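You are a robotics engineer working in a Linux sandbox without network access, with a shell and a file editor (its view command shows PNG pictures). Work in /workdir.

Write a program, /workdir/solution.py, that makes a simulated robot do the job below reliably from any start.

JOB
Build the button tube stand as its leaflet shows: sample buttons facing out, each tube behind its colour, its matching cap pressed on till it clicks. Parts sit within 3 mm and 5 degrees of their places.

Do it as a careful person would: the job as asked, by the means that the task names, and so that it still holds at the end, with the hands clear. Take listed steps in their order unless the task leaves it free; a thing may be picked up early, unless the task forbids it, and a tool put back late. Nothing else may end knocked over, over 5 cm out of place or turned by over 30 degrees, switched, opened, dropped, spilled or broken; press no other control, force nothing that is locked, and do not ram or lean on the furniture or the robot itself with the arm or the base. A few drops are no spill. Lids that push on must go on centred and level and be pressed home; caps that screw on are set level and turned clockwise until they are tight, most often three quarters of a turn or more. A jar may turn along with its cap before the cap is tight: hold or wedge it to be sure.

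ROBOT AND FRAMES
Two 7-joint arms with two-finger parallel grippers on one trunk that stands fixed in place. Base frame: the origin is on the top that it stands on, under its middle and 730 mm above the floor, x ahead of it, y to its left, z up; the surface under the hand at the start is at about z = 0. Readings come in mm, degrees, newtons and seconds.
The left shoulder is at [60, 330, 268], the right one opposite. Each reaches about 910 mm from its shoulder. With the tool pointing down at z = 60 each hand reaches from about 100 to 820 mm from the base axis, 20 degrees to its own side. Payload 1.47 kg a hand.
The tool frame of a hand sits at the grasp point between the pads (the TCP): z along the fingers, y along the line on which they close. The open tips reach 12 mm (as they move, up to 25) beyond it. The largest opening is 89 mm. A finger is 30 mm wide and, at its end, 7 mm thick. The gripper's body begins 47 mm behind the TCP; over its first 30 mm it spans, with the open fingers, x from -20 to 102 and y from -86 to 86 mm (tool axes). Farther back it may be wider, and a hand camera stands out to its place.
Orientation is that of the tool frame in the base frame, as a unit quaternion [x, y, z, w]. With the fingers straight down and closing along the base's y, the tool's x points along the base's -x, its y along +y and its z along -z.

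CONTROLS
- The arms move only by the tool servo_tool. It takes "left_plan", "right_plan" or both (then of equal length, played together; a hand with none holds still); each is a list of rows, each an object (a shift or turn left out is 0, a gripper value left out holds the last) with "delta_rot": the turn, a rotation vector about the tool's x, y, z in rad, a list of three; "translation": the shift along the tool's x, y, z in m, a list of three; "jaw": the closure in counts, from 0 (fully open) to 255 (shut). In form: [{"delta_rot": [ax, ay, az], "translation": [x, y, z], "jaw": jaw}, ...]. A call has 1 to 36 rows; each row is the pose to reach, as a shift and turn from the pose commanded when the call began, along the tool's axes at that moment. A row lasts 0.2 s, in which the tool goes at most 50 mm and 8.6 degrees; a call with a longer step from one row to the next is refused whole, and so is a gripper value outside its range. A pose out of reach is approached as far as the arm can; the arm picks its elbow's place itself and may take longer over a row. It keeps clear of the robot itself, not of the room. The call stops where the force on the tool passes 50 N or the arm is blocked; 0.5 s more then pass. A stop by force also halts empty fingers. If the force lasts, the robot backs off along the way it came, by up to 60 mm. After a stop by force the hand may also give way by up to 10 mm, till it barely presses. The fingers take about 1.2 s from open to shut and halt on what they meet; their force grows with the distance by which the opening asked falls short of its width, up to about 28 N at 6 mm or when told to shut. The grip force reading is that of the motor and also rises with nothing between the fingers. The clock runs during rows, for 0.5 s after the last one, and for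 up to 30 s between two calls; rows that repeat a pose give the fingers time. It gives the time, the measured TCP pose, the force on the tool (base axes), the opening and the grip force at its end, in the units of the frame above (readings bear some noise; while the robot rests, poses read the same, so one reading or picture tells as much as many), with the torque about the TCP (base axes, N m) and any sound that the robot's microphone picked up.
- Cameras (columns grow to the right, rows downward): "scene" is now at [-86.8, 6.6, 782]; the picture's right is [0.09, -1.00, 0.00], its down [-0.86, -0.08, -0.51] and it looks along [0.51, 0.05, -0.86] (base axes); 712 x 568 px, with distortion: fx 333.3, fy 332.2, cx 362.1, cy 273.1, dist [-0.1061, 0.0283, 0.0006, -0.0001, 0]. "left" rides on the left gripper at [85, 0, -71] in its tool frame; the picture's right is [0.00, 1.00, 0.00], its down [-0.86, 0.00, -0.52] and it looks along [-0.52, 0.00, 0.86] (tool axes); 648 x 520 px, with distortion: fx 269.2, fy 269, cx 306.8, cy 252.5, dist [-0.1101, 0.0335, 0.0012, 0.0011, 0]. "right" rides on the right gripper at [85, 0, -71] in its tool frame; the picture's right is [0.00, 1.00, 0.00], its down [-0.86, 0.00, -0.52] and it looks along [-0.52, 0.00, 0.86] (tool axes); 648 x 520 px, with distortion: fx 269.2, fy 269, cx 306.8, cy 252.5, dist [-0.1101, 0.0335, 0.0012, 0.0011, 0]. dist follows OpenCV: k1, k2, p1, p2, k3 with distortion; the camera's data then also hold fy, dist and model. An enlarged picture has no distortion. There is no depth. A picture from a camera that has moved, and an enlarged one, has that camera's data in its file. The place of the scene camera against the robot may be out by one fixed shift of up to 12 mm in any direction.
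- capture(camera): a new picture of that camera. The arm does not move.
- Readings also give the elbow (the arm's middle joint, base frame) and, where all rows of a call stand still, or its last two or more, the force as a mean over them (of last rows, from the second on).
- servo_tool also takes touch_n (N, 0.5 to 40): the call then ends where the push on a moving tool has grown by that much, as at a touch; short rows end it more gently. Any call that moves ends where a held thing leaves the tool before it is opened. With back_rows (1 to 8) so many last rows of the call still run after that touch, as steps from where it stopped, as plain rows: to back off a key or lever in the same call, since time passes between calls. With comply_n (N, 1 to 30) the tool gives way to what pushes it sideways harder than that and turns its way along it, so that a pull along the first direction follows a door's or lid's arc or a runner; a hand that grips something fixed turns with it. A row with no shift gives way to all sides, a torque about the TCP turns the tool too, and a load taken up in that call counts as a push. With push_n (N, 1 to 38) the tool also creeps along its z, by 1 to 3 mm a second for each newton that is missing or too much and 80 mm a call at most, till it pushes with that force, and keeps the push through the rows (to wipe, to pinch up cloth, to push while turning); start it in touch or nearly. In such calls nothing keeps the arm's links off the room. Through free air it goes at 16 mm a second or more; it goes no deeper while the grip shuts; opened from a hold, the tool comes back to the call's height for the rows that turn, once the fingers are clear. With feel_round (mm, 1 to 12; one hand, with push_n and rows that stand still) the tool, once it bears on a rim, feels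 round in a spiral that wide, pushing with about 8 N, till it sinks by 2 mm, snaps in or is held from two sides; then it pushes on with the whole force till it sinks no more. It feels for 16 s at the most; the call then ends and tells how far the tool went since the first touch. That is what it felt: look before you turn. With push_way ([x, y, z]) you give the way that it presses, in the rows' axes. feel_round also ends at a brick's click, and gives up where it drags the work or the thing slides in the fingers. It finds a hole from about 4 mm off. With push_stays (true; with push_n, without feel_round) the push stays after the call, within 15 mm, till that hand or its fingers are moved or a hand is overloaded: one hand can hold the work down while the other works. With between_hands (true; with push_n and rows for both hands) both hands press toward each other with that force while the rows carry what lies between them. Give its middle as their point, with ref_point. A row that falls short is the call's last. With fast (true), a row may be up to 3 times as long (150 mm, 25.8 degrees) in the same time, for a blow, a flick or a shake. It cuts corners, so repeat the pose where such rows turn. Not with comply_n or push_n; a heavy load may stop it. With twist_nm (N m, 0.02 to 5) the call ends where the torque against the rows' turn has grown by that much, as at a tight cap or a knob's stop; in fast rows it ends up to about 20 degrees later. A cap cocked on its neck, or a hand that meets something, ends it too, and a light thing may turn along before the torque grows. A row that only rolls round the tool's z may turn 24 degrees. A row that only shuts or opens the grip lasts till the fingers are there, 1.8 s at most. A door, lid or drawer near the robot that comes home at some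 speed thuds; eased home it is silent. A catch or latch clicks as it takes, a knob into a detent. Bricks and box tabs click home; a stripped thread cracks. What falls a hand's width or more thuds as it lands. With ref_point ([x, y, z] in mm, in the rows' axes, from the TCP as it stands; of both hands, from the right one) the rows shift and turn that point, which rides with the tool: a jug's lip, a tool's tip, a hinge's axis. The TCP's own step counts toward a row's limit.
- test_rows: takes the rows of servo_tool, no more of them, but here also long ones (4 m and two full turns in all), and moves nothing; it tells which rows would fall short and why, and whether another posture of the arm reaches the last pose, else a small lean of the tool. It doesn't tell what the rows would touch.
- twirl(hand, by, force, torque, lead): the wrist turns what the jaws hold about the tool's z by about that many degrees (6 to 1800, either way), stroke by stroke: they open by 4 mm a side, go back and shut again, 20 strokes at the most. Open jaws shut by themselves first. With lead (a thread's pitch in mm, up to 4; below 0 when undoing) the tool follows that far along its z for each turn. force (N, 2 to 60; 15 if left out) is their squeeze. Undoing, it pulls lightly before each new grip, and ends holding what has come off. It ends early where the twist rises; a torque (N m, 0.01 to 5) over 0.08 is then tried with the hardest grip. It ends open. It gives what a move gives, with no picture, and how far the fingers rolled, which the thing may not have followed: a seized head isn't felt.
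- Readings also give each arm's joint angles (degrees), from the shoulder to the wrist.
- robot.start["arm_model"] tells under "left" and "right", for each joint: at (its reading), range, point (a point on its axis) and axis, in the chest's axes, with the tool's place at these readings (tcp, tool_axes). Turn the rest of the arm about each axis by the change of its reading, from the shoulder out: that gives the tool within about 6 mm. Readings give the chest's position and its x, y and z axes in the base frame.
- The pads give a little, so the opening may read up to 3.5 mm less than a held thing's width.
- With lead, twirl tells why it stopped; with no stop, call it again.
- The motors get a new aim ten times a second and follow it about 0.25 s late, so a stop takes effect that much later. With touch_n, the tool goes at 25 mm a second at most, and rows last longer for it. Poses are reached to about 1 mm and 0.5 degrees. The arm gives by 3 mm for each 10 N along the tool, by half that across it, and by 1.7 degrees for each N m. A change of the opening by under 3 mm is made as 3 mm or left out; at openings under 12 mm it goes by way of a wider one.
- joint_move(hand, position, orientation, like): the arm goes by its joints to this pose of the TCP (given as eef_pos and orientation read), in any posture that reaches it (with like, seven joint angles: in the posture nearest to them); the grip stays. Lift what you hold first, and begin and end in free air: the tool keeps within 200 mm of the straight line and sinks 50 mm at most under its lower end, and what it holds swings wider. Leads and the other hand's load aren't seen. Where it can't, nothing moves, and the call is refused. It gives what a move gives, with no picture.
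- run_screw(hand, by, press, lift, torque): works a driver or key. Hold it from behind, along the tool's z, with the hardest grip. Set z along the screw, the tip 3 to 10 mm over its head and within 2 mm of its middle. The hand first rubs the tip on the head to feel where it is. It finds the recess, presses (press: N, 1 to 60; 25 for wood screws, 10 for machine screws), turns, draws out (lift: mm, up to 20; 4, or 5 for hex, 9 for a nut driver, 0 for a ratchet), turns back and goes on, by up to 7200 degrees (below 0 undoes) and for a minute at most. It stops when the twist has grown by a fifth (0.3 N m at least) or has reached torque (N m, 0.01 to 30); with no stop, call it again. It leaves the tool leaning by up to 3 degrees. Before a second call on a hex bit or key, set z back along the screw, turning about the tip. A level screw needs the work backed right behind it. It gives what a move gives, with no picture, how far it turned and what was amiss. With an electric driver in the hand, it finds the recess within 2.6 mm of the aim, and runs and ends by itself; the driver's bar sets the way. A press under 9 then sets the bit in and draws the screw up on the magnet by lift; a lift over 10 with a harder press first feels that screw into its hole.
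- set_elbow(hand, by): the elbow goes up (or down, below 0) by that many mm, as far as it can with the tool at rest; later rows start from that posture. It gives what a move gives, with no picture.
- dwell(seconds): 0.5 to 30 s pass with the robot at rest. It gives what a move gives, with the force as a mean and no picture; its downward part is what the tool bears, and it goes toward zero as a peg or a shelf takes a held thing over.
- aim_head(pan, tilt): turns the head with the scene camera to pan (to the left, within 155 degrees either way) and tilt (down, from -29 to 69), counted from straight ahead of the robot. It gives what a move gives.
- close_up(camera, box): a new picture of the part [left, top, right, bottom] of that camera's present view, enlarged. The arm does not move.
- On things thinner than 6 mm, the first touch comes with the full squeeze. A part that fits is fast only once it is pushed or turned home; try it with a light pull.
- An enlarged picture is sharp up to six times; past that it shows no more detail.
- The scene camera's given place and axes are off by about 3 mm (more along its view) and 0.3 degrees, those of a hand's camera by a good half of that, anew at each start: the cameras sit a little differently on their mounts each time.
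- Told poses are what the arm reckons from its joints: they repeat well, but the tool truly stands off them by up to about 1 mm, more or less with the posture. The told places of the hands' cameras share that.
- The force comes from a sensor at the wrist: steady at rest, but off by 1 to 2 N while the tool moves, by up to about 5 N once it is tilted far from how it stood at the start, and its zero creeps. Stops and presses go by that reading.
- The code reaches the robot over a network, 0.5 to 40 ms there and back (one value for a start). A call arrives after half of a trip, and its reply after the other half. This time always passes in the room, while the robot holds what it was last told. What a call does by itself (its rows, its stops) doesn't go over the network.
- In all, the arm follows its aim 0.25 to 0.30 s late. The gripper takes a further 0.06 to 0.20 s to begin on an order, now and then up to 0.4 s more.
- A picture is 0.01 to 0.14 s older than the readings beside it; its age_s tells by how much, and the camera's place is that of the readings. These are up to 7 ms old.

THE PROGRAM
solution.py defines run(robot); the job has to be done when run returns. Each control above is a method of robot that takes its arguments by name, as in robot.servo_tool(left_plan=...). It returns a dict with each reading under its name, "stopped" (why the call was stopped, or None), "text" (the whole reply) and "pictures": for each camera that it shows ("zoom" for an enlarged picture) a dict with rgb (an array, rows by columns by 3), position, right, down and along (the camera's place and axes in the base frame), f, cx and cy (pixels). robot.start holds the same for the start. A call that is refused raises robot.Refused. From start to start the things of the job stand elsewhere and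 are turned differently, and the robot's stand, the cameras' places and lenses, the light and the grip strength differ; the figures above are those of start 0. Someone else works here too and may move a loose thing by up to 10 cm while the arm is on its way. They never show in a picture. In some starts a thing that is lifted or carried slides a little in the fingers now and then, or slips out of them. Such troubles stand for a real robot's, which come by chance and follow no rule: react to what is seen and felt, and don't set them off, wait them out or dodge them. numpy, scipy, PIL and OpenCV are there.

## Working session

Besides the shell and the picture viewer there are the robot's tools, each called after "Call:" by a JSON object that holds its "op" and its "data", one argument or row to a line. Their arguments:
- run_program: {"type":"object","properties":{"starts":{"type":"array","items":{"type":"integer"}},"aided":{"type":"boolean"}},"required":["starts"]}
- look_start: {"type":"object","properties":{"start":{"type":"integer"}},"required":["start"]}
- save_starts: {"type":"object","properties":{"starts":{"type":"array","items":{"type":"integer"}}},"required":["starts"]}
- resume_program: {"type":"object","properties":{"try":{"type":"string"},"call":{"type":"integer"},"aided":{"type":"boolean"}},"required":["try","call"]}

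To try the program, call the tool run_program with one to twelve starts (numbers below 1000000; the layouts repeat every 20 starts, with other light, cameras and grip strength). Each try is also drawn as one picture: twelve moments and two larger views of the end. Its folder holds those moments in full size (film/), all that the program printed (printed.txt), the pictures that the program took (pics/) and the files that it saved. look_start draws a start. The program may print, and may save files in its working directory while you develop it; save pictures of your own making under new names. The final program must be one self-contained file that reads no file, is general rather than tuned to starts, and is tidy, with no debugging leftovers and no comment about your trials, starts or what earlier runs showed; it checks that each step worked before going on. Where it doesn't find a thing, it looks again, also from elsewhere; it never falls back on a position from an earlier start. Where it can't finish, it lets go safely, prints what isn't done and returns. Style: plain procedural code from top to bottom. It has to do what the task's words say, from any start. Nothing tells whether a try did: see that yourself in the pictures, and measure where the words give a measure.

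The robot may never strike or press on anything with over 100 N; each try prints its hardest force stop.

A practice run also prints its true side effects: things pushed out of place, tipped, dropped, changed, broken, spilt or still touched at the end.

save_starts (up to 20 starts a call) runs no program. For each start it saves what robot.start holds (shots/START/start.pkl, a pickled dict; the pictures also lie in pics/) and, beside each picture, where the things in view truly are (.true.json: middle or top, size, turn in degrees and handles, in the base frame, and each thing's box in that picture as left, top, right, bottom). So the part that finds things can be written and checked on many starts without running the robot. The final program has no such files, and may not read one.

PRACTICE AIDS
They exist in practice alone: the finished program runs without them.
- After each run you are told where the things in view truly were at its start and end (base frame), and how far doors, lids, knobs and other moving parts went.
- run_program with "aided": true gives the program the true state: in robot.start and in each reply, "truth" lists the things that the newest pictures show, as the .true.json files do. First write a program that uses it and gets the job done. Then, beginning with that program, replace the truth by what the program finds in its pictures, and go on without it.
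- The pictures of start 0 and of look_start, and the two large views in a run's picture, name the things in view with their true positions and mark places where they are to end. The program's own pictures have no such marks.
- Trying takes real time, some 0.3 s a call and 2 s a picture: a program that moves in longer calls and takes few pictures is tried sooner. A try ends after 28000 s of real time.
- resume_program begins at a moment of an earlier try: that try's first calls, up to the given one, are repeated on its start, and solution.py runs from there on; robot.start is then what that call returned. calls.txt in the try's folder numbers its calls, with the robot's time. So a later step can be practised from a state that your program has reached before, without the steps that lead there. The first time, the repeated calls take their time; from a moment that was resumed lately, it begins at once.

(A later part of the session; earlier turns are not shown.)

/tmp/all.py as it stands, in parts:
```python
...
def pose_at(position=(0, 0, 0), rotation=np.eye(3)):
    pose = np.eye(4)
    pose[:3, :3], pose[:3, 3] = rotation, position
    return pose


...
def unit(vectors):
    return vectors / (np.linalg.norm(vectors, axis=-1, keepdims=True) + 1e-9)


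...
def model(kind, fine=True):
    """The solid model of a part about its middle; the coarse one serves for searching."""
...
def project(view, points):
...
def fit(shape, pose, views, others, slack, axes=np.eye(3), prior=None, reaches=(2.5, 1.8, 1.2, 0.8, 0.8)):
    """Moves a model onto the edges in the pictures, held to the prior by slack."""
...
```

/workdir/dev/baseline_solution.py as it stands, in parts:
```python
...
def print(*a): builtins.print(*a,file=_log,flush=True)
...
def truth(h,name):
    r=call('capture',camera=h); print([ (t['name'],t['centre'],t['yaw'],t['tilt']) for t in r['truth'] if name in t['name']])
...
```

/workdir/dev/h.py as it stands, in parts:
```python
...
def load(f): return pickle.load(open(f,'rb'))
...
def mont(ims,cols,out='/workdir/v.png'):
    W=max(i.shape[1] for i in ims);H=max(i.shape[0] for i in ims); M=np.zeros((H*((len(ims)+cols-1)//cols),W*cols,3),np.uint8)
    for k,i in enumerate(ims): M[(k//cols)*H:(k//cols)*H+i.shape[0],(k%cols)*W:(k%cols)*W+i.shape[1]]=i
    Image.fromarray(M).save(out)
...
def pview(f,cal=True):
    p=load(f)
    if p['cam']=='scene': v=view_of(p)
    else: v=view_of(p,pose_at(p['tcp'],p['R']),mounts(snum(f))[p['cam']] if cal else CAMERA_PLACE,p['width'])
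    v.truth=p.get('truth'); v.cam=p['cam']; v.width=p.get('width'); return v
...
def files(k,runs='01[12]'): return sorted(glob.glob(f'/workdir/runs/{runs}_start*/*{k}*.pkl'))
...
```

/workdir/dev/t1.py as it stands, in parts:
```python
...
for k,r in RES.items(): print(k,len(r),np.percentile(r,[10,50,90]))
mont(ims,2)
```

View /workdir/v.png

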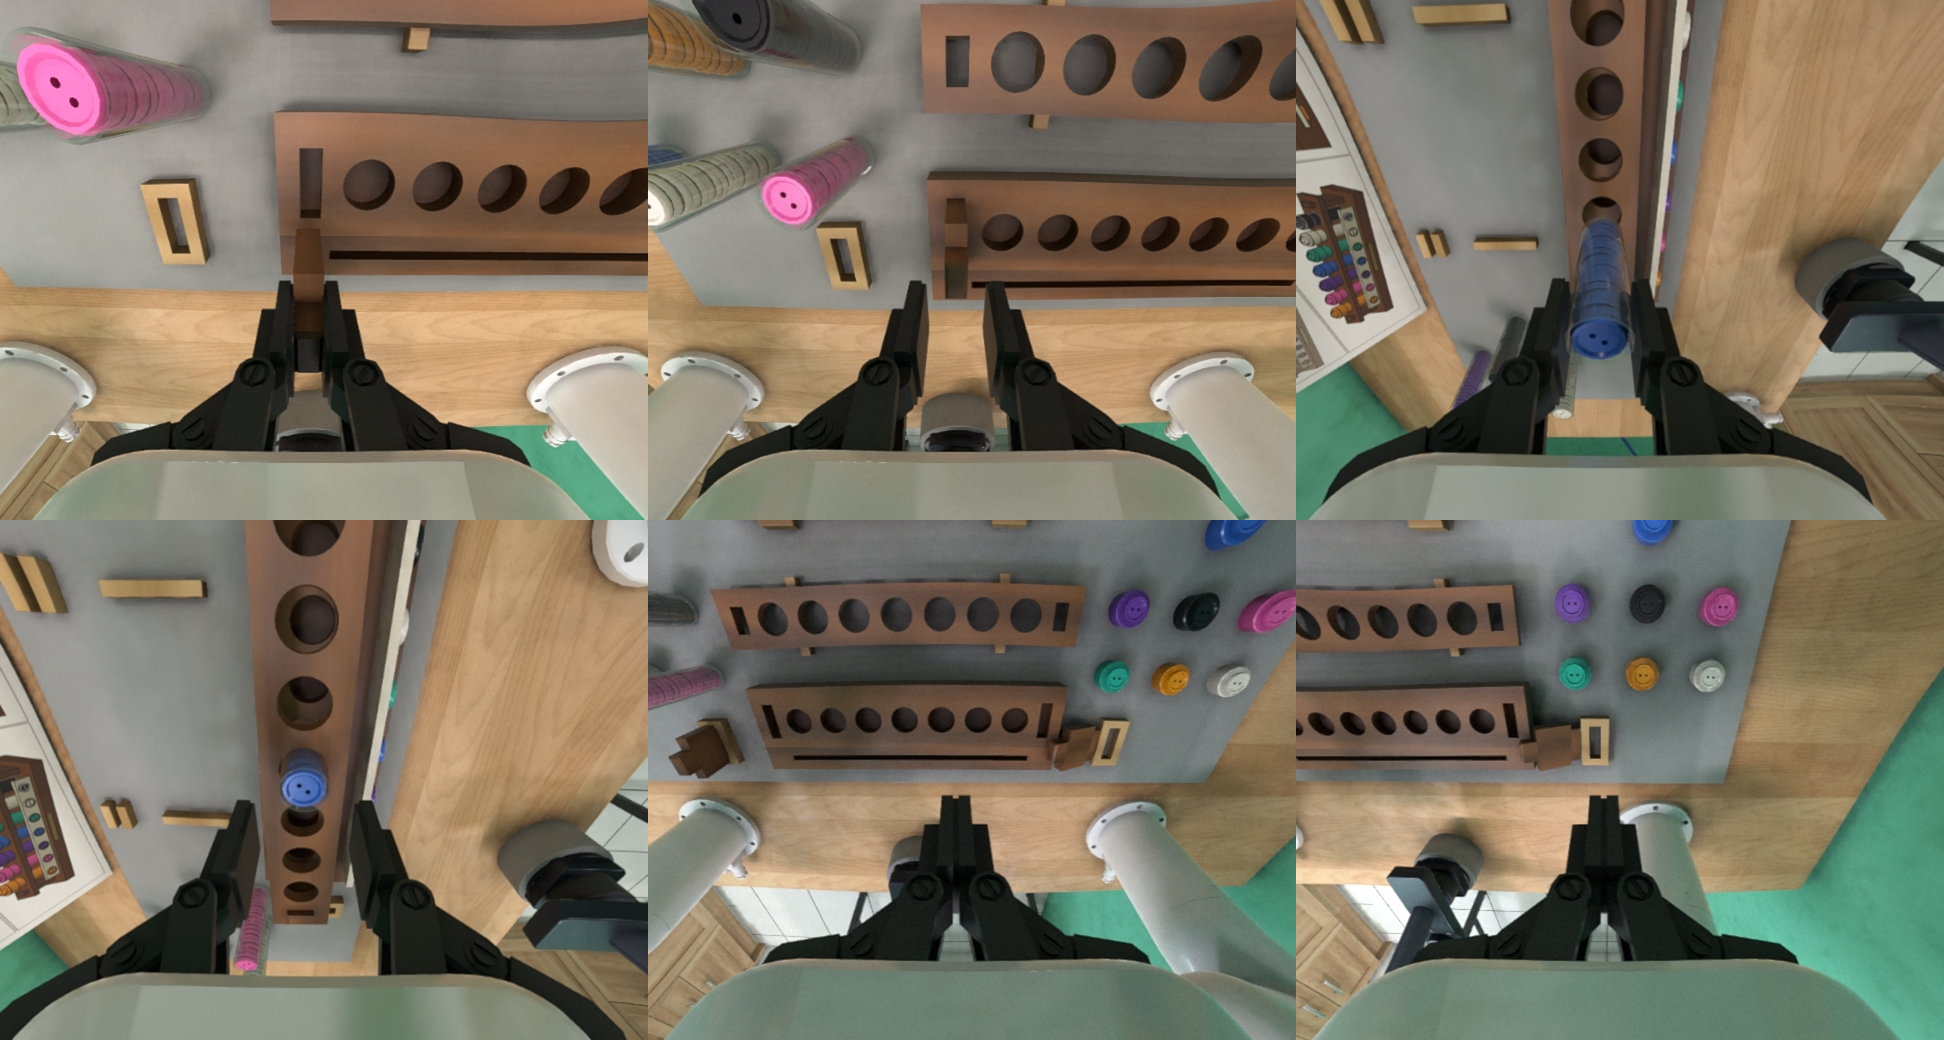

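View /workdir/start0/pics/000_scene.png

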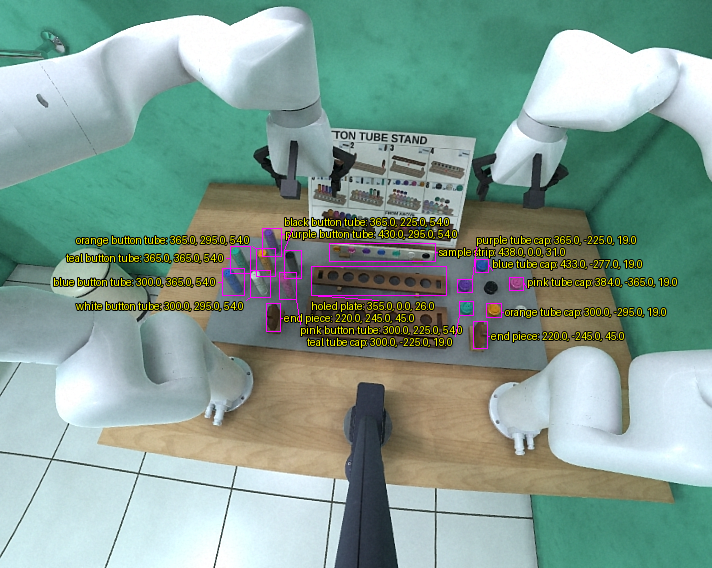

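```bash
cd /workdir/runs && grep -h -A1 "RIM" 012_start*/log.txt | grep -v "^--" | cut -c1-420 | sed -e 's/J \[[^]]*\] E \[[^]]*\]//' | head -90
```

```text
   RIM 11.699999999999989
r 52.0  at [ 300.6 -353.2   87. ] [  0.11   0.34 179.77] F [0.0, -0.2, 0.9] M [-0.01, -0.03, 0.0] w 12.0 27.8  stopped in row 2 (right hand): it sank and bears again, or is held from two sides; the commanded pose is now the measured one {'the right tool went since the first touch': [-1.6, 0.3, -11.8]}
   RIM 12.600000000000009
l 158.6  at [ 302.1 -161.1  108.8] [-1.21  0.74 90.96] F [5.4, -1.4, 5.8] M [-0.1, -0.3, -0.01] w 28.0 27.6   {'the left tool went since the first touch': [-0.5, 0.2, -0.6]}
   RIM 11.900000000000006
r 260.0  at [ 306.1 -280.2  109.2] [ 0.08 -0.4  89.92] F [-0.4, 0.6, 5.8] M [0.16, 0.04, 0.01] w 28.0 27.5   {'the right tool went since the first touch': [0.9, -0.2, -0.6]}
   RIM 11.599999999999994
r 50.6  at [302.5 -46.8  86. ] [  -0.11    0.11 -179.66] F [1.2, 0.7, 6.5] M [-0.02, -0.03, -0.13] w 12.1 27.9   {'the right tool went since the first touch': [0.1, 0.2, -0.4]}
   RIM 5.099999999999994
r 122.2  at [ 252.8 -197.4   70.2] [  0.08  -1.05 -89.84] F [-0.1, -6.3, 8.9] M [-0.11, -0.1, -0.23] w 10.8 28.3   {'the right tool went since the first touch': [-0.1, 0.9, -1.2]}
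   RIM 3.700000000000003
r 140.1  at [ 252.5 -197.5   69.2] [ -0.17  -1.13 -89.03] F [-3.1, -0.9, 6.9] M [-0.16, 0.03, -0.32] w 10.8 27.7   {'the right tool went since the first touch': [0.2, -0.1, -0.9]}
   RIM 2.799999999999997
r 158.0  at [ 252.6 -197.1   68.3] [  0.08  -1.22 -89.51] F [-1.5, -5.3, 9.1] M [-0.01, -0.06, 0.15] w 10.4 27.7   {'the right tool went since the first touch': [0.0, 0.2, -0.9]}
   RIM 12.5
r 199.8  at [ 300.5 -197.4  109. ] [-0.74 -0.72 91.95] F [2.4, 0.3, 7.4] M [0.1, -0.16, -0.01] w 28.1 27.9   {'the right tool went since the first touch': [-0.1, -0.2, -0.4]}
   RIM
r 369.3  at [ 302.5 -155.6  124.7] [ 0.4  -0.09 91.46] F [-0.2, -0.2, 0.8] M [0.02, -0.03, 0.02] w 32.4 28.0  stopped in row 2 (right hand): it sank and bears again, or is held from two sides; the commanded pose is now the measured one {'the right tool went since the first touch': [-0.6, -0.4, -9.8]}
   RIM 8.200000000000003
l 72.8  at [252.4  -0.2  89.6] [ 0.   -2.43 90.  ] F [-0.3, 0.6, 1.3] M [-0.02, -0.03, 0.03] w 52.1 27.7  stopped in row 2 (left hand): it sank and bears again, or is held from two sides; the commanded pose is now the measured one {'the left tool went since the first touch': [-0.5, 0.6, -8.7]}
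   RIM
r 273.8  at [253.9   2.  125.2] [-0.08  0.08 90.16] F [-1.0, -0.7, 6.8] M [0.02, 0.07, 0.01] w 32.9 27.7   {'the right tool went since the first touch': [1.7, 0.6, 0.0]}
   RIM
r 304.8  at [254.6  77.2 123.9] [ 0.16 -0.32 89.35] F [-1.1, 1.6, 6.6] M [0.05, 0.05, 0.01] w 32.8 21.9   {'the right tool went since the first touch': [0.8, -1.9, 0.1]}
   RIM
r 361.1  at [255.9 -38.7 125. ] [ 0.16 -0.16 90.49] F [-3.0, -0.8, 9.8] M [0.01, 0.2, 0.0] w 32.8 22.5   {'the right tool went since the first touch': [2.0, 1.0, 0.0]}
   RIM 11.5
r 33.3  at [252.3 153.1  86.7] [  -0.23   -0.34 -179.66] F [-0.4, -0.2, 0.8] M [-0.03, -0.01, 0.0] w 11.9 24.9  stopped in row 2 (right hand): it sank and bears again, or is held from two sides; the commanded pose is now the measured one {'the right tool went since the first touch': [0.1, -0.6, -11.4]}
   RIM 11.700000000000003
l 73.6  at [ 252.3 -153.5   86.7] [   0.46    0.34 -179.65] F [-1.5, -2.1, 8.3] M [-0.08, 0.09, -0.01] w 11.9 24.4   {'the left tool went since the first touch': [0.2, 0.2, -0.4]}
   RIM 10.900000000000006
l 107.1  at [250.6  -3.7  90.2] [-0.65  0.01 92.43] F [4.7, 1.0, 4.2] M [-0.05, -0.11, -0.03] w 52.1 24.3   {'the left tool went since the first touch': [-1.4, -1.7, -0.2]}
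   RIM
r 403.9  at [247.  115.4 124.1] [-0.41 -0.4  92.68] F [0.4, 1.1, 6.5] M [0.13, 0.02, -0.03] w 32.7 24.9   {'the right tool went since the first touch': [0.8, -1.6, -0.1]}
   RIM 11.800000000000011
l 161.5  at [251.7  78.8 108.8] [-0.56  0.57 90.81] F [2.5, -1.0, 4.8] M [-0.23, -0.06, 0.02] w 28.0 27.6   {'the left tool went since the first touch': [-0.6, 0.1, -0.4]}
   RIM
r 322.6  at [254.6 119.2 125.2] [ 0.   -0.32 89.35] F [-2.4, 0.6, 7.5] M [0.1, 0.14, 0.0] w 32.8 25.4   {'the right tool went since the first touch': [1.7, -0.6, 0.1]}
   RIM
r 319.6  at [304.6 127.7 124.6] [ 0.24 -0.4  89.92] F [-0.6, 1.1, 6.0] M [0.11, 0.06, 0.01] w 32.9 28.0   {'the right tool went since the first touch': [0.8, -1.8, 0.0]}
   RIM 10.799999999999997
r 51.6  at [303.3   3.9  86.6] [ -0.34   0.11 178.85] F [2.1, 1.2, 6.3] M [0.04, 0.03, 0.08] w 11.9 25.9   {'the right tool went since the first touch': [0.3, -0.2, -0.4]}
   RIM 12.900000000000006
r 84.1  at [ 301.9 -305.1   98.6] [ -0.01   0.57 177.94] F [0.5, -0.7, 7.8] M [-0.04, -0.16, -0.02] w 11.9 25.7   {'the right tool went since the first touch': [-0.5, -2.3, -1.2]}
   RIM 11.300000000000011
r 102.1  at [ 299.9 -305.7   97.5] [  0.45   0.36 176.1 ] F [-3.7, -5.0, 11.3] M [-0.31, -0.01, 0.07] w 11.9 25.5   {'the right tool went since the first touch': [-0.5, -0.6, -1.0]}
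   RIM 10.300000000000011
r 112.0  at [ 295.9 -308.5   84.9] [ -0.56  -0.81 177.6 ] F [-0.2, 0.0, 1.3] M [-0.05, -0.05, 0.0] w 11.9 26.2  stopped in row 2 (right hand): it sank and bears again, or is held from two sides; the commanded pose is now the measured one {'the right tool went since the first touch': [-3.5, -3.7, -12.8]}
   RIM
r 337.6  at [ 306.5 -153.1  123.7] [-0.32 -0.17 88.79] F [-0.4, -0.9, 8.8] M [0.08, -0.07, 0.0] w 32.8 26.2   {'the right tool went since the first touch': [-1.5, 0.6, -0.1]}
   RIM
r 414.7  at [311.  -30.2 125. ] [ 0.    0.   87.57] F [-1.8, -1.4, 8.8] M [0.01, 0.06, -0.01] w 32.8 26.0   {'the right tool went since the first touch': [1.2, 1.2, 0.2]}
   RIM 11.0
r 46.4  at [253.  153.4  86. ] [ -0.81   0.34 178.97] F [4.7, 1.9, 8.6] M [0.03, -0.09, 0.16] w 12.0 27.9   {'the right tool went since the first touch': [0.8, -0.1, -0.3]}
   RIM 12.0
l 75.8  at [ 249.6 -152.6   86.2] [ -0.11  -0.12 179.31] F [0.6, 0.3, 0.6] M [-0.04, 0.04, 0.01] w 12.0 28.1  stopped in row 2 (left hand): it sank and bears again, or is held from two sides; the commanded pose is now the measured one {'the left tool went since the first touch': [-1.8, 0.4, -12.3]}
   RIM 12.5
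l 181.0  at [253.7  38.6 109.6] [ 0.39  0.9  88.22] F [-3.1, -2.9, 8.4] M [-0.2, 0.29, 0.03] w 28.0 27.7   {'the left tool went since the first touch': [0.0, 0.5, -0.7]}
   RIM
r 337.5  at [254.   34.6 124.7] [-0.16 -0.33 88.22] F [0.0, 1.8, 6.9] M [0.06, 0.06, 0.0] w 32.8 27.9   {'the right tool went since the first touch': [0.8, -1.9, 0.1]}
   RIM 13.399999999999991
l 109.9  at [253.1  -2.7 110.4] [ 0.73 -0.57 89.83] F [-0.8, 0.4, 0.7] M [0.14, 0.02, 0.0] w 28.1 27.9  stopped in row 2 (left hand): it sank and bears again, or is held from two sides; the commanded pose is now the measured one {'the left tool went since the first touch': [0.9, -0.9, -12.1]}
   RIM 12.299999999999997
l 146.4  at [251.7  37.7 108.3] [ 0.41  0.57 90.  ] F [-2.6, -0.8, 7.9] M [-0.04, 0.17, 0.01] w 28.1 28.0   {'the left tool went since the first touch': [0.0, 0.1, -1.1]}
```

```bash
cd /workdir/runs && grep -B1 "RIM" 014_start16/log.txt | grep -v "^--" | cut -c1-420 | head -20; sed -n 1,75p 014_start16/log.txt | cut -c1-220
```

```text
  40 r 80.9 servo at [ 287.8 -301.4   98.2] hd 180.2 ln 3.0 F [-3.3, -1.3, 10.2] w 11.9 J [  2 -43   8 176   7  44   2] {'push_n': 8, 'feel_round': 4}  
   RIM end_piece
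  56 r 119.9 servo at [ 301.8 -151.2   93.7] hd 90.3 ln 0.6 F [0.2, 0.9, 8.0] w 52.1 J [ -8 -28  48 160  31  43 104] {'push_n': 8, 'feel_round': 4}  
   RIM holed_plate
  58 r 138.1 servo at [ 299.7 -152.9   93.4] hd 91.3 ln 0.5 F [-0.6, 0.1, 9.9] w 52.1 J [ -7 -27  47 160  30  43 103] {'push_n': 8, 'feel_round': 4}  
   RIM holed_plate
  78 r 173.1 servo at [ 247.7 -153.6   65.6] hd 89.7 ln 4.8 F [-0.1, -0.2, 0.7] w 10.5 J [  5 -33  46 171  45  39 100] {'push_n': 8, 'feel_round': 4} stopped in row 2 (right hand): it sank and bears again, or is held fro 
   RIM sample_strip
  97 l 207.7 servo at [ 298.8 -149.3  111.7] hd 92.3 ln 1.1 F [-0.1, 0.4, 1.1] w 27.6 J [ 42  21  23 112 -10  48 -18] {'push_n': 8, 'feel_round': 4} stopped in row 2 (left hand): it sank and bears again, or is held from 
   RIM blue_tube
  113 l 233.9 servo at [ 298.6 -125.8  157.2] hd 90.4 ln 10.7 F [-0.6, 0.9, 0.1] w 27.6 J [ 41  22  27 102 -15  69 -16] {'push_n': 8, 'feel_round': 4} stopped in row 2 (left hand): it sank and bears again, or is held from 
   RIM purple_tube
  115 l 241.1 servo at [ 298.9 -118.2  125.4] hd 90.5 ln 10.1 F [-1.1, 0.7, -1.2] w 27.6 J [ 40  22  27 106 -16  64 -15] {'push_n': 8, 'feel_round': 4} stopped in row 2 (left hand): it sank and bears again, or is held from 
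   RIM purple_tube
  117 l 259.4 servo at [ 299.6 -119.4  122.8] hd 91.8 ln 9.6 F [2.3, -3.0, 5.2] w 27.6 J [ 40  22  26 107 -16  62 -13] {'push_n': 8, 'feel_round': 4}  
   RIM purple_tube
  124 l 275.2 servo at [ 302.1 -115.8  123.3] hd 89.9 ln 9.5 F [-0.8, 0.5, 0.0] w 27.6 J [ 39  22  27 107 -16  63 -17] {'push_n': 8, 'feel_round': 4} stopped in row 2 (left hand): it sank and bears again, or is held from 
   RIM purple_tube
  126 l 293.4 servo at [ 298.5 -118.6  122.7] hd 89.6 ln 8.8 F [1.3, -4.3, 5.8] w 27.6 J [ 39  22  28 108 -16  61 -16] {'push_n': 8, 'feel_round': 4}  
   RIM purple_tube
  1 l 2.1 joint at [299.2 450.4 329.6] hd 90.0 ln 0.4 F [0.1, 0.1, 0.0] w 88.9 J [ -27  -42    0  136    0   86 -117]   
  2 r 8.1 joint at [ 300.3 -449.9  330. ] hd 270.0 ln 0.2 F [0.2, 0.1, 0.2] w 88.9 J [ -27  -41    0  135    0   86 -117]   
   pic 3 001__find_base_scene
   search base score 0.62 [ 309.82 -144.12   21.  ] no truth
   pic 4 002__survey_scene
  5 l 12.2 joint at [409.6 105.4 300.1] hd 179.9 ln 0.3 F [0.5, 0.4, 0.3] w 88.9 J [ 32 -12   1 118   0  74  33]   
  6 l 13.1 servo at [409.6 105.7 300.1] hd 179.9 ln 0.2 F [0.5, 0.3, 0.3] w 88.9 J [ 32 -12   1 118   0  74  32]   
   pic 7 003__survey_left
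  8 l 16.9 joint at [299.8 449.8 329.8] hd 90.0 ln 0.2 F [0.2, 0.0, -0.2] w 88.9 J [ -27  -42    1  135    0   86 -117]   
  9 r 19.7 joint at [ 409.7 -393.7  300.3] hd 180.0 ln 0.3 F [0.0, 0.0, 0.2] w 88.9 J [-10 -24   0 129   0  75 -10]   
  10 r 20.5 servo at [ 409.5 -393.8  300.4] hd 180.0 ln 0.3 F [0.3, 0.1, 0.1] w 88.9 J [-10 -24   0 129   0  75 -10]   
   pic 11 004__survey_right
   track base score 0.71 moved [-0.92 -0.13  0.  ] no truth
   track base score 0.66 moved [-18.61  -4.9    0.  ] no truth
   search holed plate score 0.68 [ 405.67 -149.37   26.  ] err [0.67 0.63 0.  ] yaw 0.05 tilt 0.0/0
   search sample strip score 0.67 [ 490.66 -154.72   31.  ] err [ 4.66 -4.73  0.  ] yaw -0.34 tilt 0.0/0
   search blue tube score 0.44 [350.35 216.78  54.  ] err [ 0.35  1.78 -0.  ] yaw 0.00 tilt 0.0/0
   search purple tube score 0.49 [480.47 147.2   54.  ] err [ 0.47  2.2  -0.  ] yaw 0.00 tilt 0.0/0
   search pink tube score 0.37 [349.9   75.72  54.  ] err [-0.1   0.72  0.  ] yaw 0.00 tilt 0.0/0
   search orange tube score 0.27 [414.41 146.51  54.  ] err [-0.59  1.51  0.  ] yaw 0.00 tilt 0.0/0
   search black tube score 0.52 [414.17  75.16  54.  ] err [-0.83  0.16  0.  ] yaw 0.00 tilt 0.0/0
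   search white tube score 0.37 [350.13 146.73  54.  ] err [ 0.13  1.73 -0.  ] yaw 0.00 tilt 0.0/0
   search teal tube score 0.34 [414.98 217.57  54.  ] err [-0.02  2.57 -0.  ] yaw 0.00 tilt 0.0/0
   search end piece score 0.55 [269.99  96.24  44.5 ] err [-0.01  1.24 -0.5 ] yaw 0.17 tilt 0.0/0
   search end piece score 0.52 [ 270.4  -394.49   44.5 ] err [ 0.4   0.51 -0.5 ] yaw 1.89 tilt 0.0/0
   search blue cap score 0.62 [ 480.37 -444.06   19.  ] err [0.37 0.94 0.  ] yaw 0.00 tilt 0.0/0
   search purple cap score 0.62 [ 402.74 -360.28   19.  ] err [0.74 0.72 0.  ] yaw 0.00 tilt 0.0/0
   search pink cap score 0.52 [ 414.14 -513.7    19.  ] err [-0.86  1.3   0.  ] yaw 0.00 tilt 0.0/0
   search orange cap score 0.68 [ 350.21 -444.15   19.  ] err [0.21 0.85 0.  ] yaw 0.00 tilt 0.0/0
   search black cap score 0.75 [ 415.55 -444.07   19.  ] no truth
   search white cap score 0.43 [ 349.91 -513.59   19.  ] no truth
   search teal cap score 0.77 [ 350.25 -374.13   19.  ] err [0.25 0.87 0.  ] yaw 0.00 tilt 0.0/0
   pic 12 005__read_samples_scene
   samples True (array([0, 1, 2, 3, 4, 5, 6]), array([4, 5, 6, 0, 1, 2, 3])) shift [-16.48  -5.65  -4.47] {'left': array([ 83.53,   1.29, -68.94]), 'right': array([ 85.88,  -0.41, -70.37])}
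== end piece
  13 r 32.2 servo at [269.7  96.5 155.3] hd 180.1 ln 0.1 F [0.0, -0.1, 0.2] w 39.9 J [ 11  10  54 122 -10  52  71]   
  14 r 34.6 servo at [269.6  96.3 111. ] hd 180.0 ln 0.0 F [0.1, 0.3, 0.2] w 39.9 J [ 15  16  51 125 -17  46  76] {'touch_n': 6}  
   pic 15 006_end_piece_pick_right
   track end piece score 0.60 moved [ 0.13 -2.13 -0.  ] err [ 0.12 -0.9  -0.5 ] yaw 1.28 tilt 0.0/0
  16 r 35.6 servo at [270.   93.8 111.2] hd 181.1 ln 0.1 F [0.1, 0.2, 0.2] w 39.9 J [ 14  15  51 125 -17  46  75]   
  17 r 37.6 servo at [269.3  94.3  75.1] hd 181.5 ln 0.0 F [0.2, -0.1, 0.2] w 39.9 J [ 18  20  47 126 -22  42  78] {'touch_n': 6}  
  18 r 39.2 servo at [270.   93.7  75.2] hd 181.5 ln 0.0 F [0.1, 0.0, 0.0] w 11.9 J [ 18  20  47 126 -22  42  78]   
  19 r 40.2 servo at [269.9  94.2 110.7] hd 181.5 ln 0.1 F [0.1, 0.1, -0.4] w 11.9 J [ 15  15  50 125 -16  46  74]   
  20 r 41.6 servo at [260.8   3.3 110.6] hd 179.9 ln 0.3 F [0.1, 0.1, -0.5] w 11.9 J [  7  -8  52 143   9  41  52]   
   pic 21 007_end_piece_set_in_right
   hold end piece [-0.29  0.01 30.61] err [-0.52 -0.52 -0.  ] yaw 0.01 tilt 0.5/0
   track base score 0.62 moved [-1.07 -1.28 -0.  ] no truth
   stand True base [ 289.21 -150.44   21.  ] no truth
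  22 r 43.0 servo at [302.9   2.6 110.7] hd 179.9 ln 0.3 F [0.1, 0.2, -0.1] w 11.9 J [  3  -1  50 138   1  42  53]   
  23 r 43.8 servo at [302.5   2.4 110.6] hd 179.9 ln 0.2 F [0.0, 0.1, -0.1] w 11.9 J [  3  -1  50 139   1  42  53]   
  24 r 45.7 servo at [301.7   3.   86.6] hd 180.0 ln 0.3 F [0.3, -0.1, 0.8] w 11.9 J [  4   4  50 140  -5  38  58] {'touch_n': 5} stopped in row 2 (right hand): the force on the tool changed by as muc 
  25 r 46.9 servo at [301.7   2.9  86.5] hd 180.0 ln 0.3 F [0.2, 0.0, 0.3] w 25.9 J [  4   4  50 140  -5  38  58]   
  26 r 48.1 servo at [301.7   2.9 132.1] hd 179.9 ln 0.1 F [0.3, 0.1, -0.1] w 25.9 J [  4  -5  50 137   5  46  50]   
   pic 27 008_end_piece_check_seated_right
   track base score 0.66 moved [-0.16  0.16 -0.  ] no truth
   stand True base [ 289.05 -150.27   21.  ] no truth
   track end piece score 0.58 moved [ 0.02 -0.15  0.  ] err [ 0.31 -0.44 -0.  ] yaw 0.41 tilt 0.0/0
== end piece
  28 r 49.3 servo at [302.    2.7 154.5] hd 179.9 ln 0.1 F [0.5, -0.2, 0.0] w 25.9 J [  5  -8  49 136   8  50  48]   
  29 r 52.0 servo at [ 269.1 -394.3  154. ] hd 181.8 ln 0.2 F [0.1, 0.2, 0.0] w 39.9 J [-13 -51  -4 169  -4  62 -16]   
  30 r 54.4 servo at [ 270.7 -394.7  111. ] hd 181.9 ln 0.3 F [0.0, 0.1, 0.0] w 39.9 J [-13 -45  -5 174  -4  52 -16] {'touch_n': 6}  
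   pic 31 009_end_piece_pick_right
   track end piece score 0.65 moved [-0.77 -0.43  0.  ] err [-0.38  0.08 -0.5 ] yaw 0.62 tilt 0.0/0
  32 r 55.3 servo at [ 270.3 -395.7  110.7] hd 180.7 ln 0.2 F [0.0, 0.1, 0.1] w 39.9 J [-14 -45  -4 174  -4  51 -15]   
  33 r 57.3 servo at [ 269.6 -395.4   75.2] hd 180.7 ln 0.3 F [-0.2, -0.1, 0.1] w 39.9 J [-14 -38  -5 177  -5  41 -15] {'touch_n': 6}  
  34 r 58.7 servo at [ 269.5 -395.4   75.1] hd 180.7 ln 0.3 F [0.0, 0.2, 0.1] w 11.9 J [-14 -38  -5 177  -5  41 -15]   
  35 r 59.7 servo at [ 269.2 -395.3  110.3] hd 180.7 ln 0.5 F [0.3, 0.0, -0.4] w 11.9 J [-14 -46  -5 174  -4  51 -15]   
  36 r 61.1 servo at [ 258.9 -303.   110.4] hd 179.5 ln 0.2 F [0.0, 0.0, -0.4] w 11.9 J [  2 -53   8 177   7  56   3]   
   pic 37 010_end_piece_set_in_right
   hold end piece [10.86  0.01 41.17] err [ 10.6   -0.1  -10.81] yaw -0.33 tilt 3.5/0
   track base score 0.56 moved [ 0.6   0.07 -0.  ] no truth
   stand True base [ 289.65 -150.2    21.  ] no truth
  38 r 62.3 servo at [ 288.7 -303.2  110.1] hd 180.0 ln 3.2 F [0.2, -0.1, -0.4] w 11.9 J [  1 -46   8 175   7  48   2]   
  39 r 63.7 servo at [ 289.  -303.1   99.5] hd 180.1 ln 3.2 F [-0.2, -0.2, 0.4] w 11.9 J [  1 -44   8 176   7  44   2] {'touch_n': 5} stopped in row 1 (right hand): the force on the tool changed by as muc 
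  40 r 80.9 servo at [ 287.8 -301.4   98.2] hd 180.2 ln 3.0 F [-3.3, -1.3, 10.2] w 11.9 J [  2 -43   8 176   7  44   2] {'push_n': 8, 'feel_round': 4}  
```

```bash
cd /workdir/runs && grep -H -B2 "LOST\|SLID" 01[12]_start*/log.txt | cut -c1-260 | sed -e 's/J \[[^]]*\] E \[[^]]*\]//' ; grep -B4 -A3 "left the tool" 014_start17/log.txt | cut -c1-250
```

```text
011_start1/log.txt-r 428.4 [302. -70. 155.] at [302.6 -69.6 154.8] [ 0.08 -0.08 89.68] F [-0.2, 0.4, -0.5] M [-0.07, -0.03, -0.02] w 32.8 27.9   
011_start1/log.txt-   inhand at black tube cap [ 174.95 -113.58  135.39] yaw -90 tilt 0
011_start1/log.txt:   !! SLID black tube cap [ 174.95 -113.58  118.79] 0
--
011_start10/log.txt-r 389.6 [ 302. -220.  155.] at [ 302.8 -219.5  153.5] [ 0.    0.32 90.  ] F [0.2, 0.2, 0.3] M [-0.04, 0.03, -0.02] w 32.8 27.4   
011_start10/log.txt-   inhand at black tube cap [ 174.74 -112.2   135.49] yaw -90 tilt 0
011_start10/log.txt:   !! SLID black tube cap [ 174.74 -112.2   119.19] 0
--
011_start10/log.txt-r 416.2 [ 302. -180.  155.] at [ 301.1 -180.1  153.9] [-0.08  0.08 89.92] F [0.4, -0.1, -0.5] M [0.01, 0.05, -0.02] w 32.8 27.7   
011_start10/log.txt-   inhand at white tube cap [284.64 -49.11 135.37] yaw -90 tilt 0
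011_start10/log.txt:   !! SLID white tube cap [284.64 -49.11 119.67] 0
--
011_start6/log.txt-r 72.1  at [ 488.3 -200.2   56.1] [  0.24   0.08 -90.  ] F [0.6, 0.1, -0.5] M [0.01, 0.07, 0.0] w 10.4 28.2   {'left_mean force': [-0.1, -0.56, 0.2], 'right_mean force': [0.36, 0.25, -0.36]}
011_start6/log.txt-r 73.4 [ 488. -200.  150.] at [ 488.  -200.3  126.5] [ -0.24  -0.08 -90.  ] F [-0.1, 0.1, -0.6] M [-0.02, -0.01, 0.0] w 0.0 20.4  stopped in row 4 (right hand): the held thing left the tool; 
011_start6/log.txt:   !! LOST? sample strip stopped in row 4 (right hand): the held thing left the tool; the commanded pose is now the measured one None
--
011_start6/log.txt-r 219.9 [ 302.  -280.   184.1] at [ 301.7 -280.1  183.8] [ 0.   -0.16 90.  ] F [0.2, 0.6, -1.1] M [-0.1, 0.04, 0.01] w 28.0 27.9   
011_start6/log.txt-   inhand at white button tube [-1.97  0.7  45.81] yaw -90.0 tilt 1
011_start6/log.txt:   !! SLID white button tube [-1.97  0.7  -0.29] 1
--
012_start12/log.txt-r 284.4 [ 305.2 -317.   184.5] at [ 305.3 -316.6  184.8] [ 0.    0.   91.62] F [-0.5, 0.2, -0.9] M [-0.02, -0.05, 0.02] w 28.1 28.2   
012_start12/log.txt-   inhand at black button tube [ 0.39  0.31 54.8 ] yaw -88.0 tilt 1
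012_start12/log.txt:   !! SLID black button tube [0.39 0.31 8.3 ] 1
--
012_start13/log.txt-l 82.7 [438.   0. 150.] at [437.8   0.8 150.2] [-0.24  0.24 90.32] F [-0.1, -0.2, -0.4] M [0.02, -0.01, 0.01] w 10.5 28.3   
012_start13/log.txt-l 84.6 [203.8   0.  150. ] at [280.3   1.4 150.4] [ 0.08 -0.08 89.84] F [-0.1, -0.2, 0.1] M [0.02, -0.02, 0.01] w 0.0 20.6  stopped in row 7 (left hand): the held thing left the tool; the comma
012_start13/log.txt:   !! LOST? sample strip stopped in row 7 (left hand): the held thing left the tool; the commanded pose is now the measured one thud
--
012_start2/log.txt-l 192.4 [365. 295. 210.] at [365.  294.7 210.2] [-0.24  0.08 90.16] F [0.3, -0.2, -0.4] M [0.02, 0.05, 0.0] w 28.1 24.9   
012_start2/log.txt-l 194.2 [246.5 115.9 210. ] at [264.8 144.6 210.3] [-0.41 -0.07 92.11] F [0.1, 0.0, 0.1] M [0.01, 0.04, 0.01] w 0.0 15.4  stopped in row 7 (left hand): the held thing left the tool; the commande
012_start2/log.txt:   !! LOST? orange button tube stopped in row 7 (left hand): the held thing left the tool; the commanded pose is now the measured one thud
--
012_start2/log.txt-l 238.6 [365. 225. 210.] at [364.9 225.7 210.9] [ 0.    0.   90.16] F [0.3, 0.0, -0.2] M [0.01, 0.05, -0.01] w 28.1 24.6   
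012_start2/log.txt-l 240.2 [ 257.5 -123.9  210. ] at [319.7  77.2 210. ] [-0.08  0.08 91.13] F [0.3, -0.5, 0.2] M [0.06, 0.05, -0.01] w 0.0 18.6  stopped in row 6 (left hand): the held thing left the tool; the com
012_start2/log.txt:   !! LOST? black button tube stopped in row 6 (left hand): the held thing left the tool; the commanded pose is now the measured one thud
--
012_start5/log.txt-l 137.1 [350. 275. 210.] at [349.  275.4 209.9] [ 0.   -0.16 89.92] F [-0.2, 0.4, -0.4] M [-0.08, -0.04, -0.01] w 27.9 27.6   
012_start5/log.txt-l 138.2 [302. 128. 210.] at [323.3 189.3 210.3] [-0.16 -0.16 90.08] F [0.3, 0.2, 0.1] M [-0.05, 0.04, 0.0] w 0.0 15.3  stopped in row 4 (left hand): the held thing left the tool; the commanded p
012_start5/log.txt:   !! LOST? pink button tube stopped in row 4 (left hand): the held thing left the tool; the commanded pose is now the measured one thud
--
012_start8/log.txt-l 101.7  at [437.5   0.4  56. ] [-0.41 -0.08 90.16] F [0.8, 0.3, 0.1] M [-0.08, 0.09, 0.0] w 10.5 28.4   
012_start8/log.txt-l 103.0 [438.   0. 150.] at [438.6  -0.  140.5] [-0.08  0.08 90.16] F [0.1, -0.1, 0.4] M [0.02, 0.0, 0.01] w 0.0 20.9  stopped in row 5 (left hand): the held thing left the tool; the commanded p
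012_start8/log.txt:   !! LOST? sample strip stopped in row 5 (left hand): the held thing left the tool; the commanded pose is now the measured one None
--
012_start8/log.txt-l 212.0 [254.4 116.  183.7] at [254.4 116.3 183.7] [ 0.08 -0.08 88.87] F [1.0, 0.3, -0.1] M [-0.07, 0.15, 0.01] w 28.0 28.2   
012_start8/log.txt-   inhand at orange button tube [ 2.37  0.29 45.7 ] yaw -91.0 tilt 0
012_start8/log.txt:   !! SLID orange button tube [ 2.37  0.29 -0.  ] 0
  18 l 38.4 servo at [ 222.  -245.2  110.4] hd 181.4 ln 0.2 F [0.1, 0.2, 0.0] w 40.7 J [74 31  1 94 -1 55 76]   
  19 l 40.4 servo at [ 221.9 -244.8   75.2] hd 181.3 ln 0.2 F [0.2, 0.0, 0.2] w 40.7 J [73 34  1 96 -1 50 76] {'touch_n': 6}  
  20 l 41.8 servo at [ 221.9 -244.7   75.1] hd 181.4 ln 0.2 F [0.0, 0.1, 0.4] w 11.8 J [73 34  1 96 -1 50 76]   
  21 l 42.8 servo at [ 221.9 -245.   110.3] hd 181.4 ln 0.1 F [0.1, 0.1, -0.3] w 11.8 J [73 31  1 94 -1 55 76]   
  22 l 44.2 servo at [ 208.7 -154.6  110.8] hd 180.2 ln 0.3 F [0.3, 0.1, 0.1] w 0.0 J [ 71  16   2 118   0  47  73]  stopped in row 4 (left hand): the held thing left the tool; the comman 
   !! set_in end piece False
  24 l 46.7 servo at [ 208.7 -154.1  155.2] hd 180.3 ln 0.4 F [0.0, 0.1, -0.2] w 0.0 J [ 71  12   2 115   0  54  73]   
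  25 l 48.3 servo at [269.7 -54.7 239.8] hd 180.2 ln 0.3 F [0.3, 0.1, 0.3] w 0.0 J [ 64  -6  -2 122   0  64  62]   
```

```bash
cd /workdir/dev && cat > t13.py <<'E'
from h import *
F=files('blue_tube_over')[:1]+files('white_tube_over')[:1]+files('black_tube_over')[:1]+files('orange_cap_over')[:1]+files('teal_button_tube_hover')[:1]+files('pink_tube_cap_hover')[:1]
ims=[np.asarray(load(f)['rgb']) for f in F]
print([i.shape for i in ims],F)
mont(ims,3)
E
python t13.py
```

```text
[(520, 648, 3), (520, 648, 3), (520, 648, 3), (520, 648, 3), (520, 648, 3), (520, 648, 3)] ['/workdir/runs/011_start1/014_blue_tube_over.pkl', '/workdir/runs/011_start1/024_white_tube_over.pkl', '/workdir/runs/011_start1/022_black_tube_over.pkl', '/workdir/runs/011_start1/042_orange_cap_over.pkl', '/workdir/runs/011_start1/025_teal_button_tube_hover.pkl', '/workdir/runs/011_start1/035_pink_tube_cap_hover.pkl']
```

View /workdir/v.png

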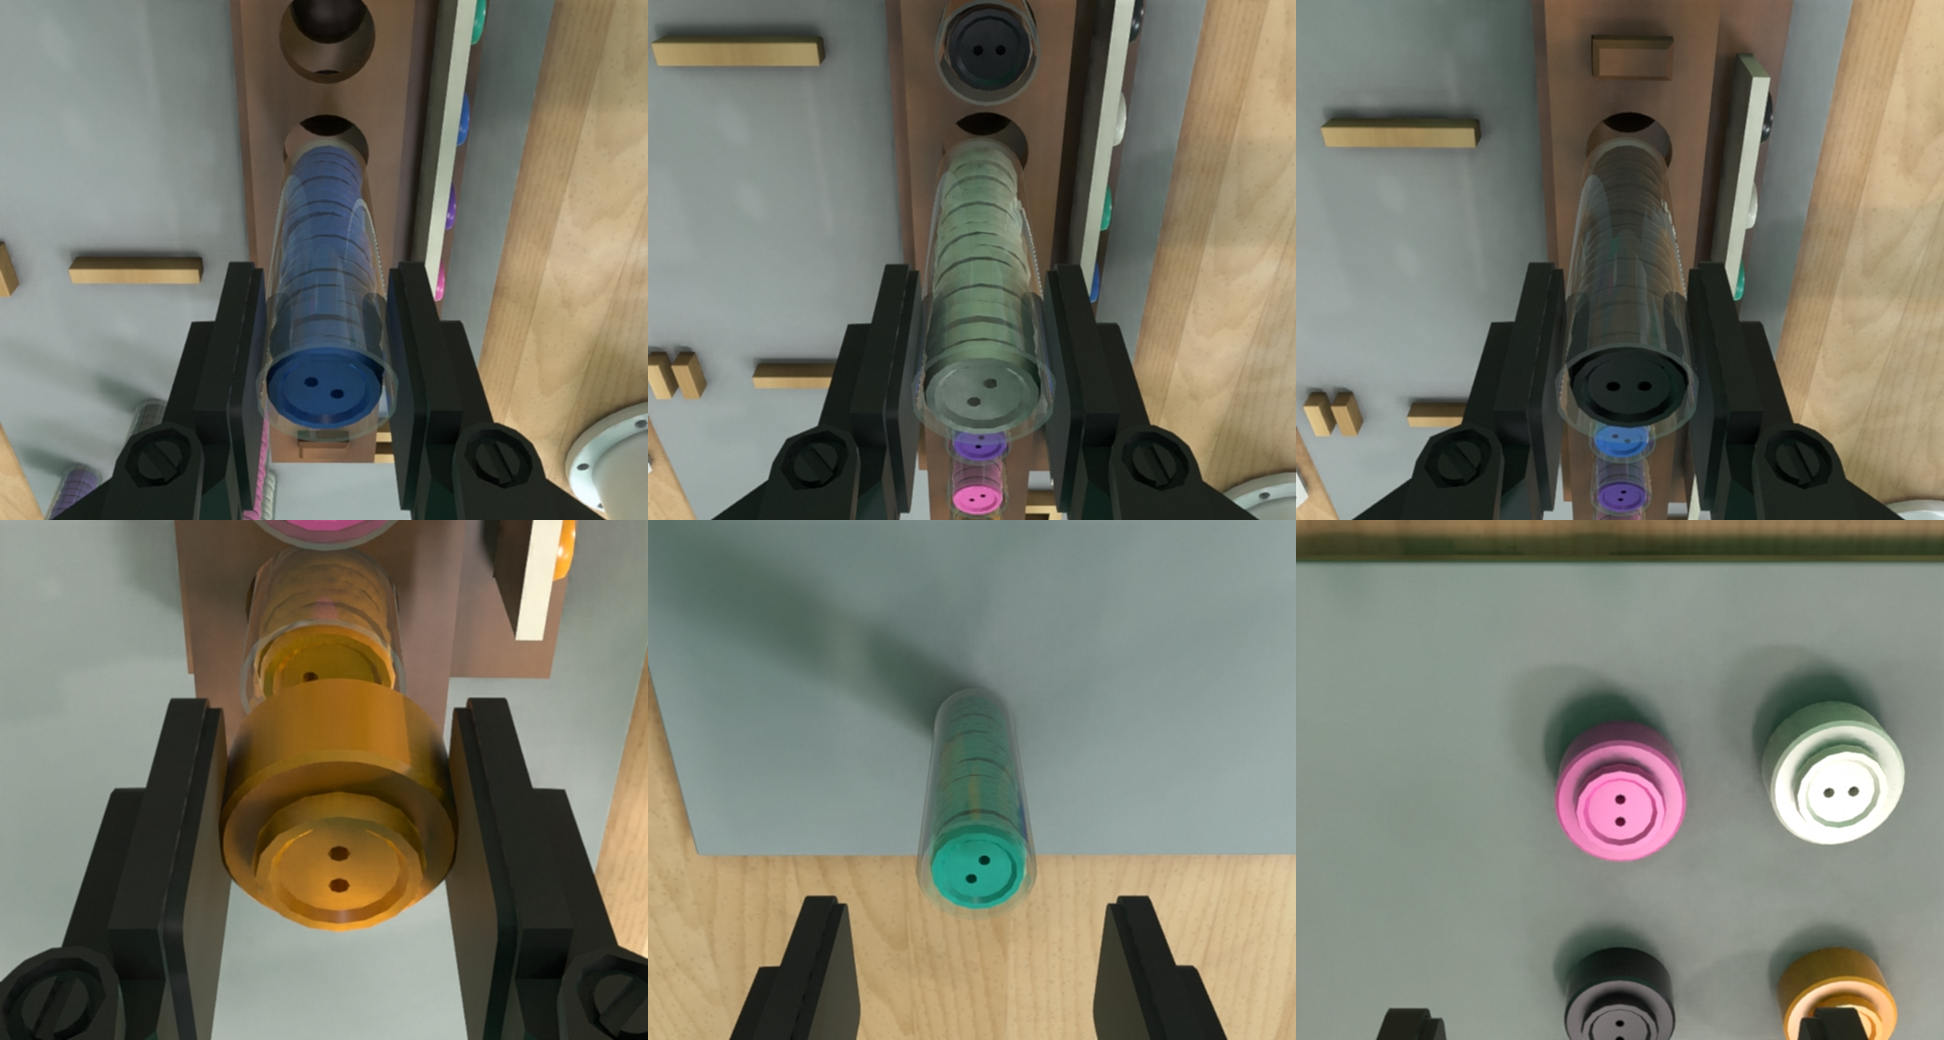

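```bash
cd /workdir/dev && cat > t14.py <<'E'
from h import *
import matplotlib; matplotlib.use('Agg')
import matplotlib.pyplot as plt
def prof(kind,F,key,R,Z):
    acc=[]
    for f in F:
        v=pview(f); n=key(f); t=v.truth.get(n)
        if t is None: continue
        p=pose_at(t['centre'])
        p=fit(model(kind),p,[v],[],[1,1,0,0,0,0])
        a=np.linspace(0,2*np.pi,48,endpoint=False)
        P=p[:3,3]+np.stack(np.broadcast_arrays(R[None,:,None]*np.cos(a),R[None,:,None]*np.sin(a),Z[:,None,None]+0*a),-1)
        d=unit((v.eye-p[:3,3])[:2]); c=np.cos(a)*d[0]+np.sin(a)*d[1]
        u=project(v,P).astype(np.float32)
        g=np.sqrt(sum(cv2.Sobel(v.rgb,cv2.CV_32F,*k)**2 for k in((1,0),(0,1))).sum(2))/(v.rgb.mean(2)+20)
        g=np.minimum(g,1.0)*v.open
        s=cv2.remap(g,u.reshape(-1,48,2),None,cv2.INTER_LINEAR).reshape(len(Z),len(R),48)
        acc.append([s[...,c>.6].mean(2),s[...,abs(c)<.4].mean(2),s[...,c<-.6].mean(2)])
    return np.mean(acc,0)
fig,ax=plt.subplots(2,2,figsize=(16,14))
R=np.arange(5,19,.1)
for i,(kind,F,Z) in enumerate([('cap',[f for f in files('tube_cap_hover') if 'black' not in f and 'white' not in f][:50],np.arange(-13,14,.1)),('tube',files('button_tube_hover')[:60],np.arange(30,50,.1))]):
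    key=lambda f:' '.join(os.path.basename(f).split('_')[1:4])
    A=prof(kind,F,key,R,Z)
    im=np.dstack([a/a.max() for a in A])
    ax[0,i].imshow(im,origin='lower',extent=[R[0],R[-1],Z[0],Z[-1]],aspect='auto'); ax[0,i].grid(alpha=.3)
for i,(kind,F,Z) in enumerate([('cap',[f for f in files('cap_over') if 'black' not in f and 'white' not in f][:50],np.arange(-13,14,.1)),('tube',files('tube_over')[:60],np.arange(30,50,.1))]):
    key=lambda f:os.path.basename(f).split('_')[1]+(' tube cap' if kind=='cap' else ' button tube')
    A=prof(kind,F,key,R,Z)
    im=np.dstack([a/a.max() for a in A])
    ax[1,i].imshow(im,origin='lower',extent=[R[0],R[-1],Z[0],Z[-1]],aspect='auto'); ax[1,i].grid(alpha=.3)
plt.tight_layout(); plt.savefig('/workdir/v.png',dpi=80)
E
python t14.py
```

```text
Traceback (most recent call last):
  File "/workdir/dev/t14.py", line 2, in <module>
    import matplotlib; matplotlib.use('Agg')
    ^^^^^^^^^^^^^^^^^
ModuleNotFoundError: No module named 'matplotlib'
```

```bash
cd /workdir/dev && python - <<'E'
s=open('t14.py').read()
s=s.replace("import matplotlib; matplotlib.use('Agg')\nimport matplotlib.pyplot as plt\n","").replace("fig,ax=plt.subplots(2,2,figsize=(16,14))\n","""ims=[]
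def show(im,R,Z):
    im=cv2.resize((im[::-1]**1.5*255).astype(np.uint8),(700,600),interpolation=cv2.INTER_CUBIC)
    for r in range(6,19,2): x=int((r-R[0]+.05)/(R[-1]-R[0]+.1)*700); cv2.line(im,(x,0),(x,600),(90,90,90),1); cv2.putText(im,str(r),(x,595),0,.5,(255,255,255))
    for z in range(int(Z[0])+1,int(Z[-1]),2): y=600-int((z-Z[0]+.05)/(Z[-1]-Z[0]+.1)*600); cv2.line(im,(0,y),(700,y),(90,90,90),1); cv2.putText(im,str(z),(0,y),0,.5,(255,255,255))
    ims.append(im)
""")
import re
s=re.sub(r"ax\[\d,i\].imshow.*","show(im,R,Z)",s).replace("plt.tight_layout(); plt.savefig('/workdir/v.png',dpi=80)","mont(ims,2)")
open('t14.py','w').write(s)
E
python t14.py
```

```text
Traceback (most recent call last):
  File "/workdir/dev/t14.py", line 27, in <module>
    A=prof(kind,F,key,R,Z)
  File "/workdir/dev/t14.py", line 15, in prof
    s=cv2.remap(g,u.reshape(-1,48,2),None,cv2.INTER_LINEAR).reshape(len(Z),len(R),48)
      ~~~~~~~~~^^^^^^^^^^^^^^^^^^^^^^^^^^^^^^^^^^^^^^^^^^^^
cv2.error: OpenCV(4.12.0) /io/opencv/modules/imgproc/src/imgwarp.cpp:1713: error: (-215:Assertion failed) dst.cols < SHRT_MAX && dst.rows < SHRT_MAX && src.cols < SHRT_MAX && src.rows < SHRT_MAX in function 'remap'
```

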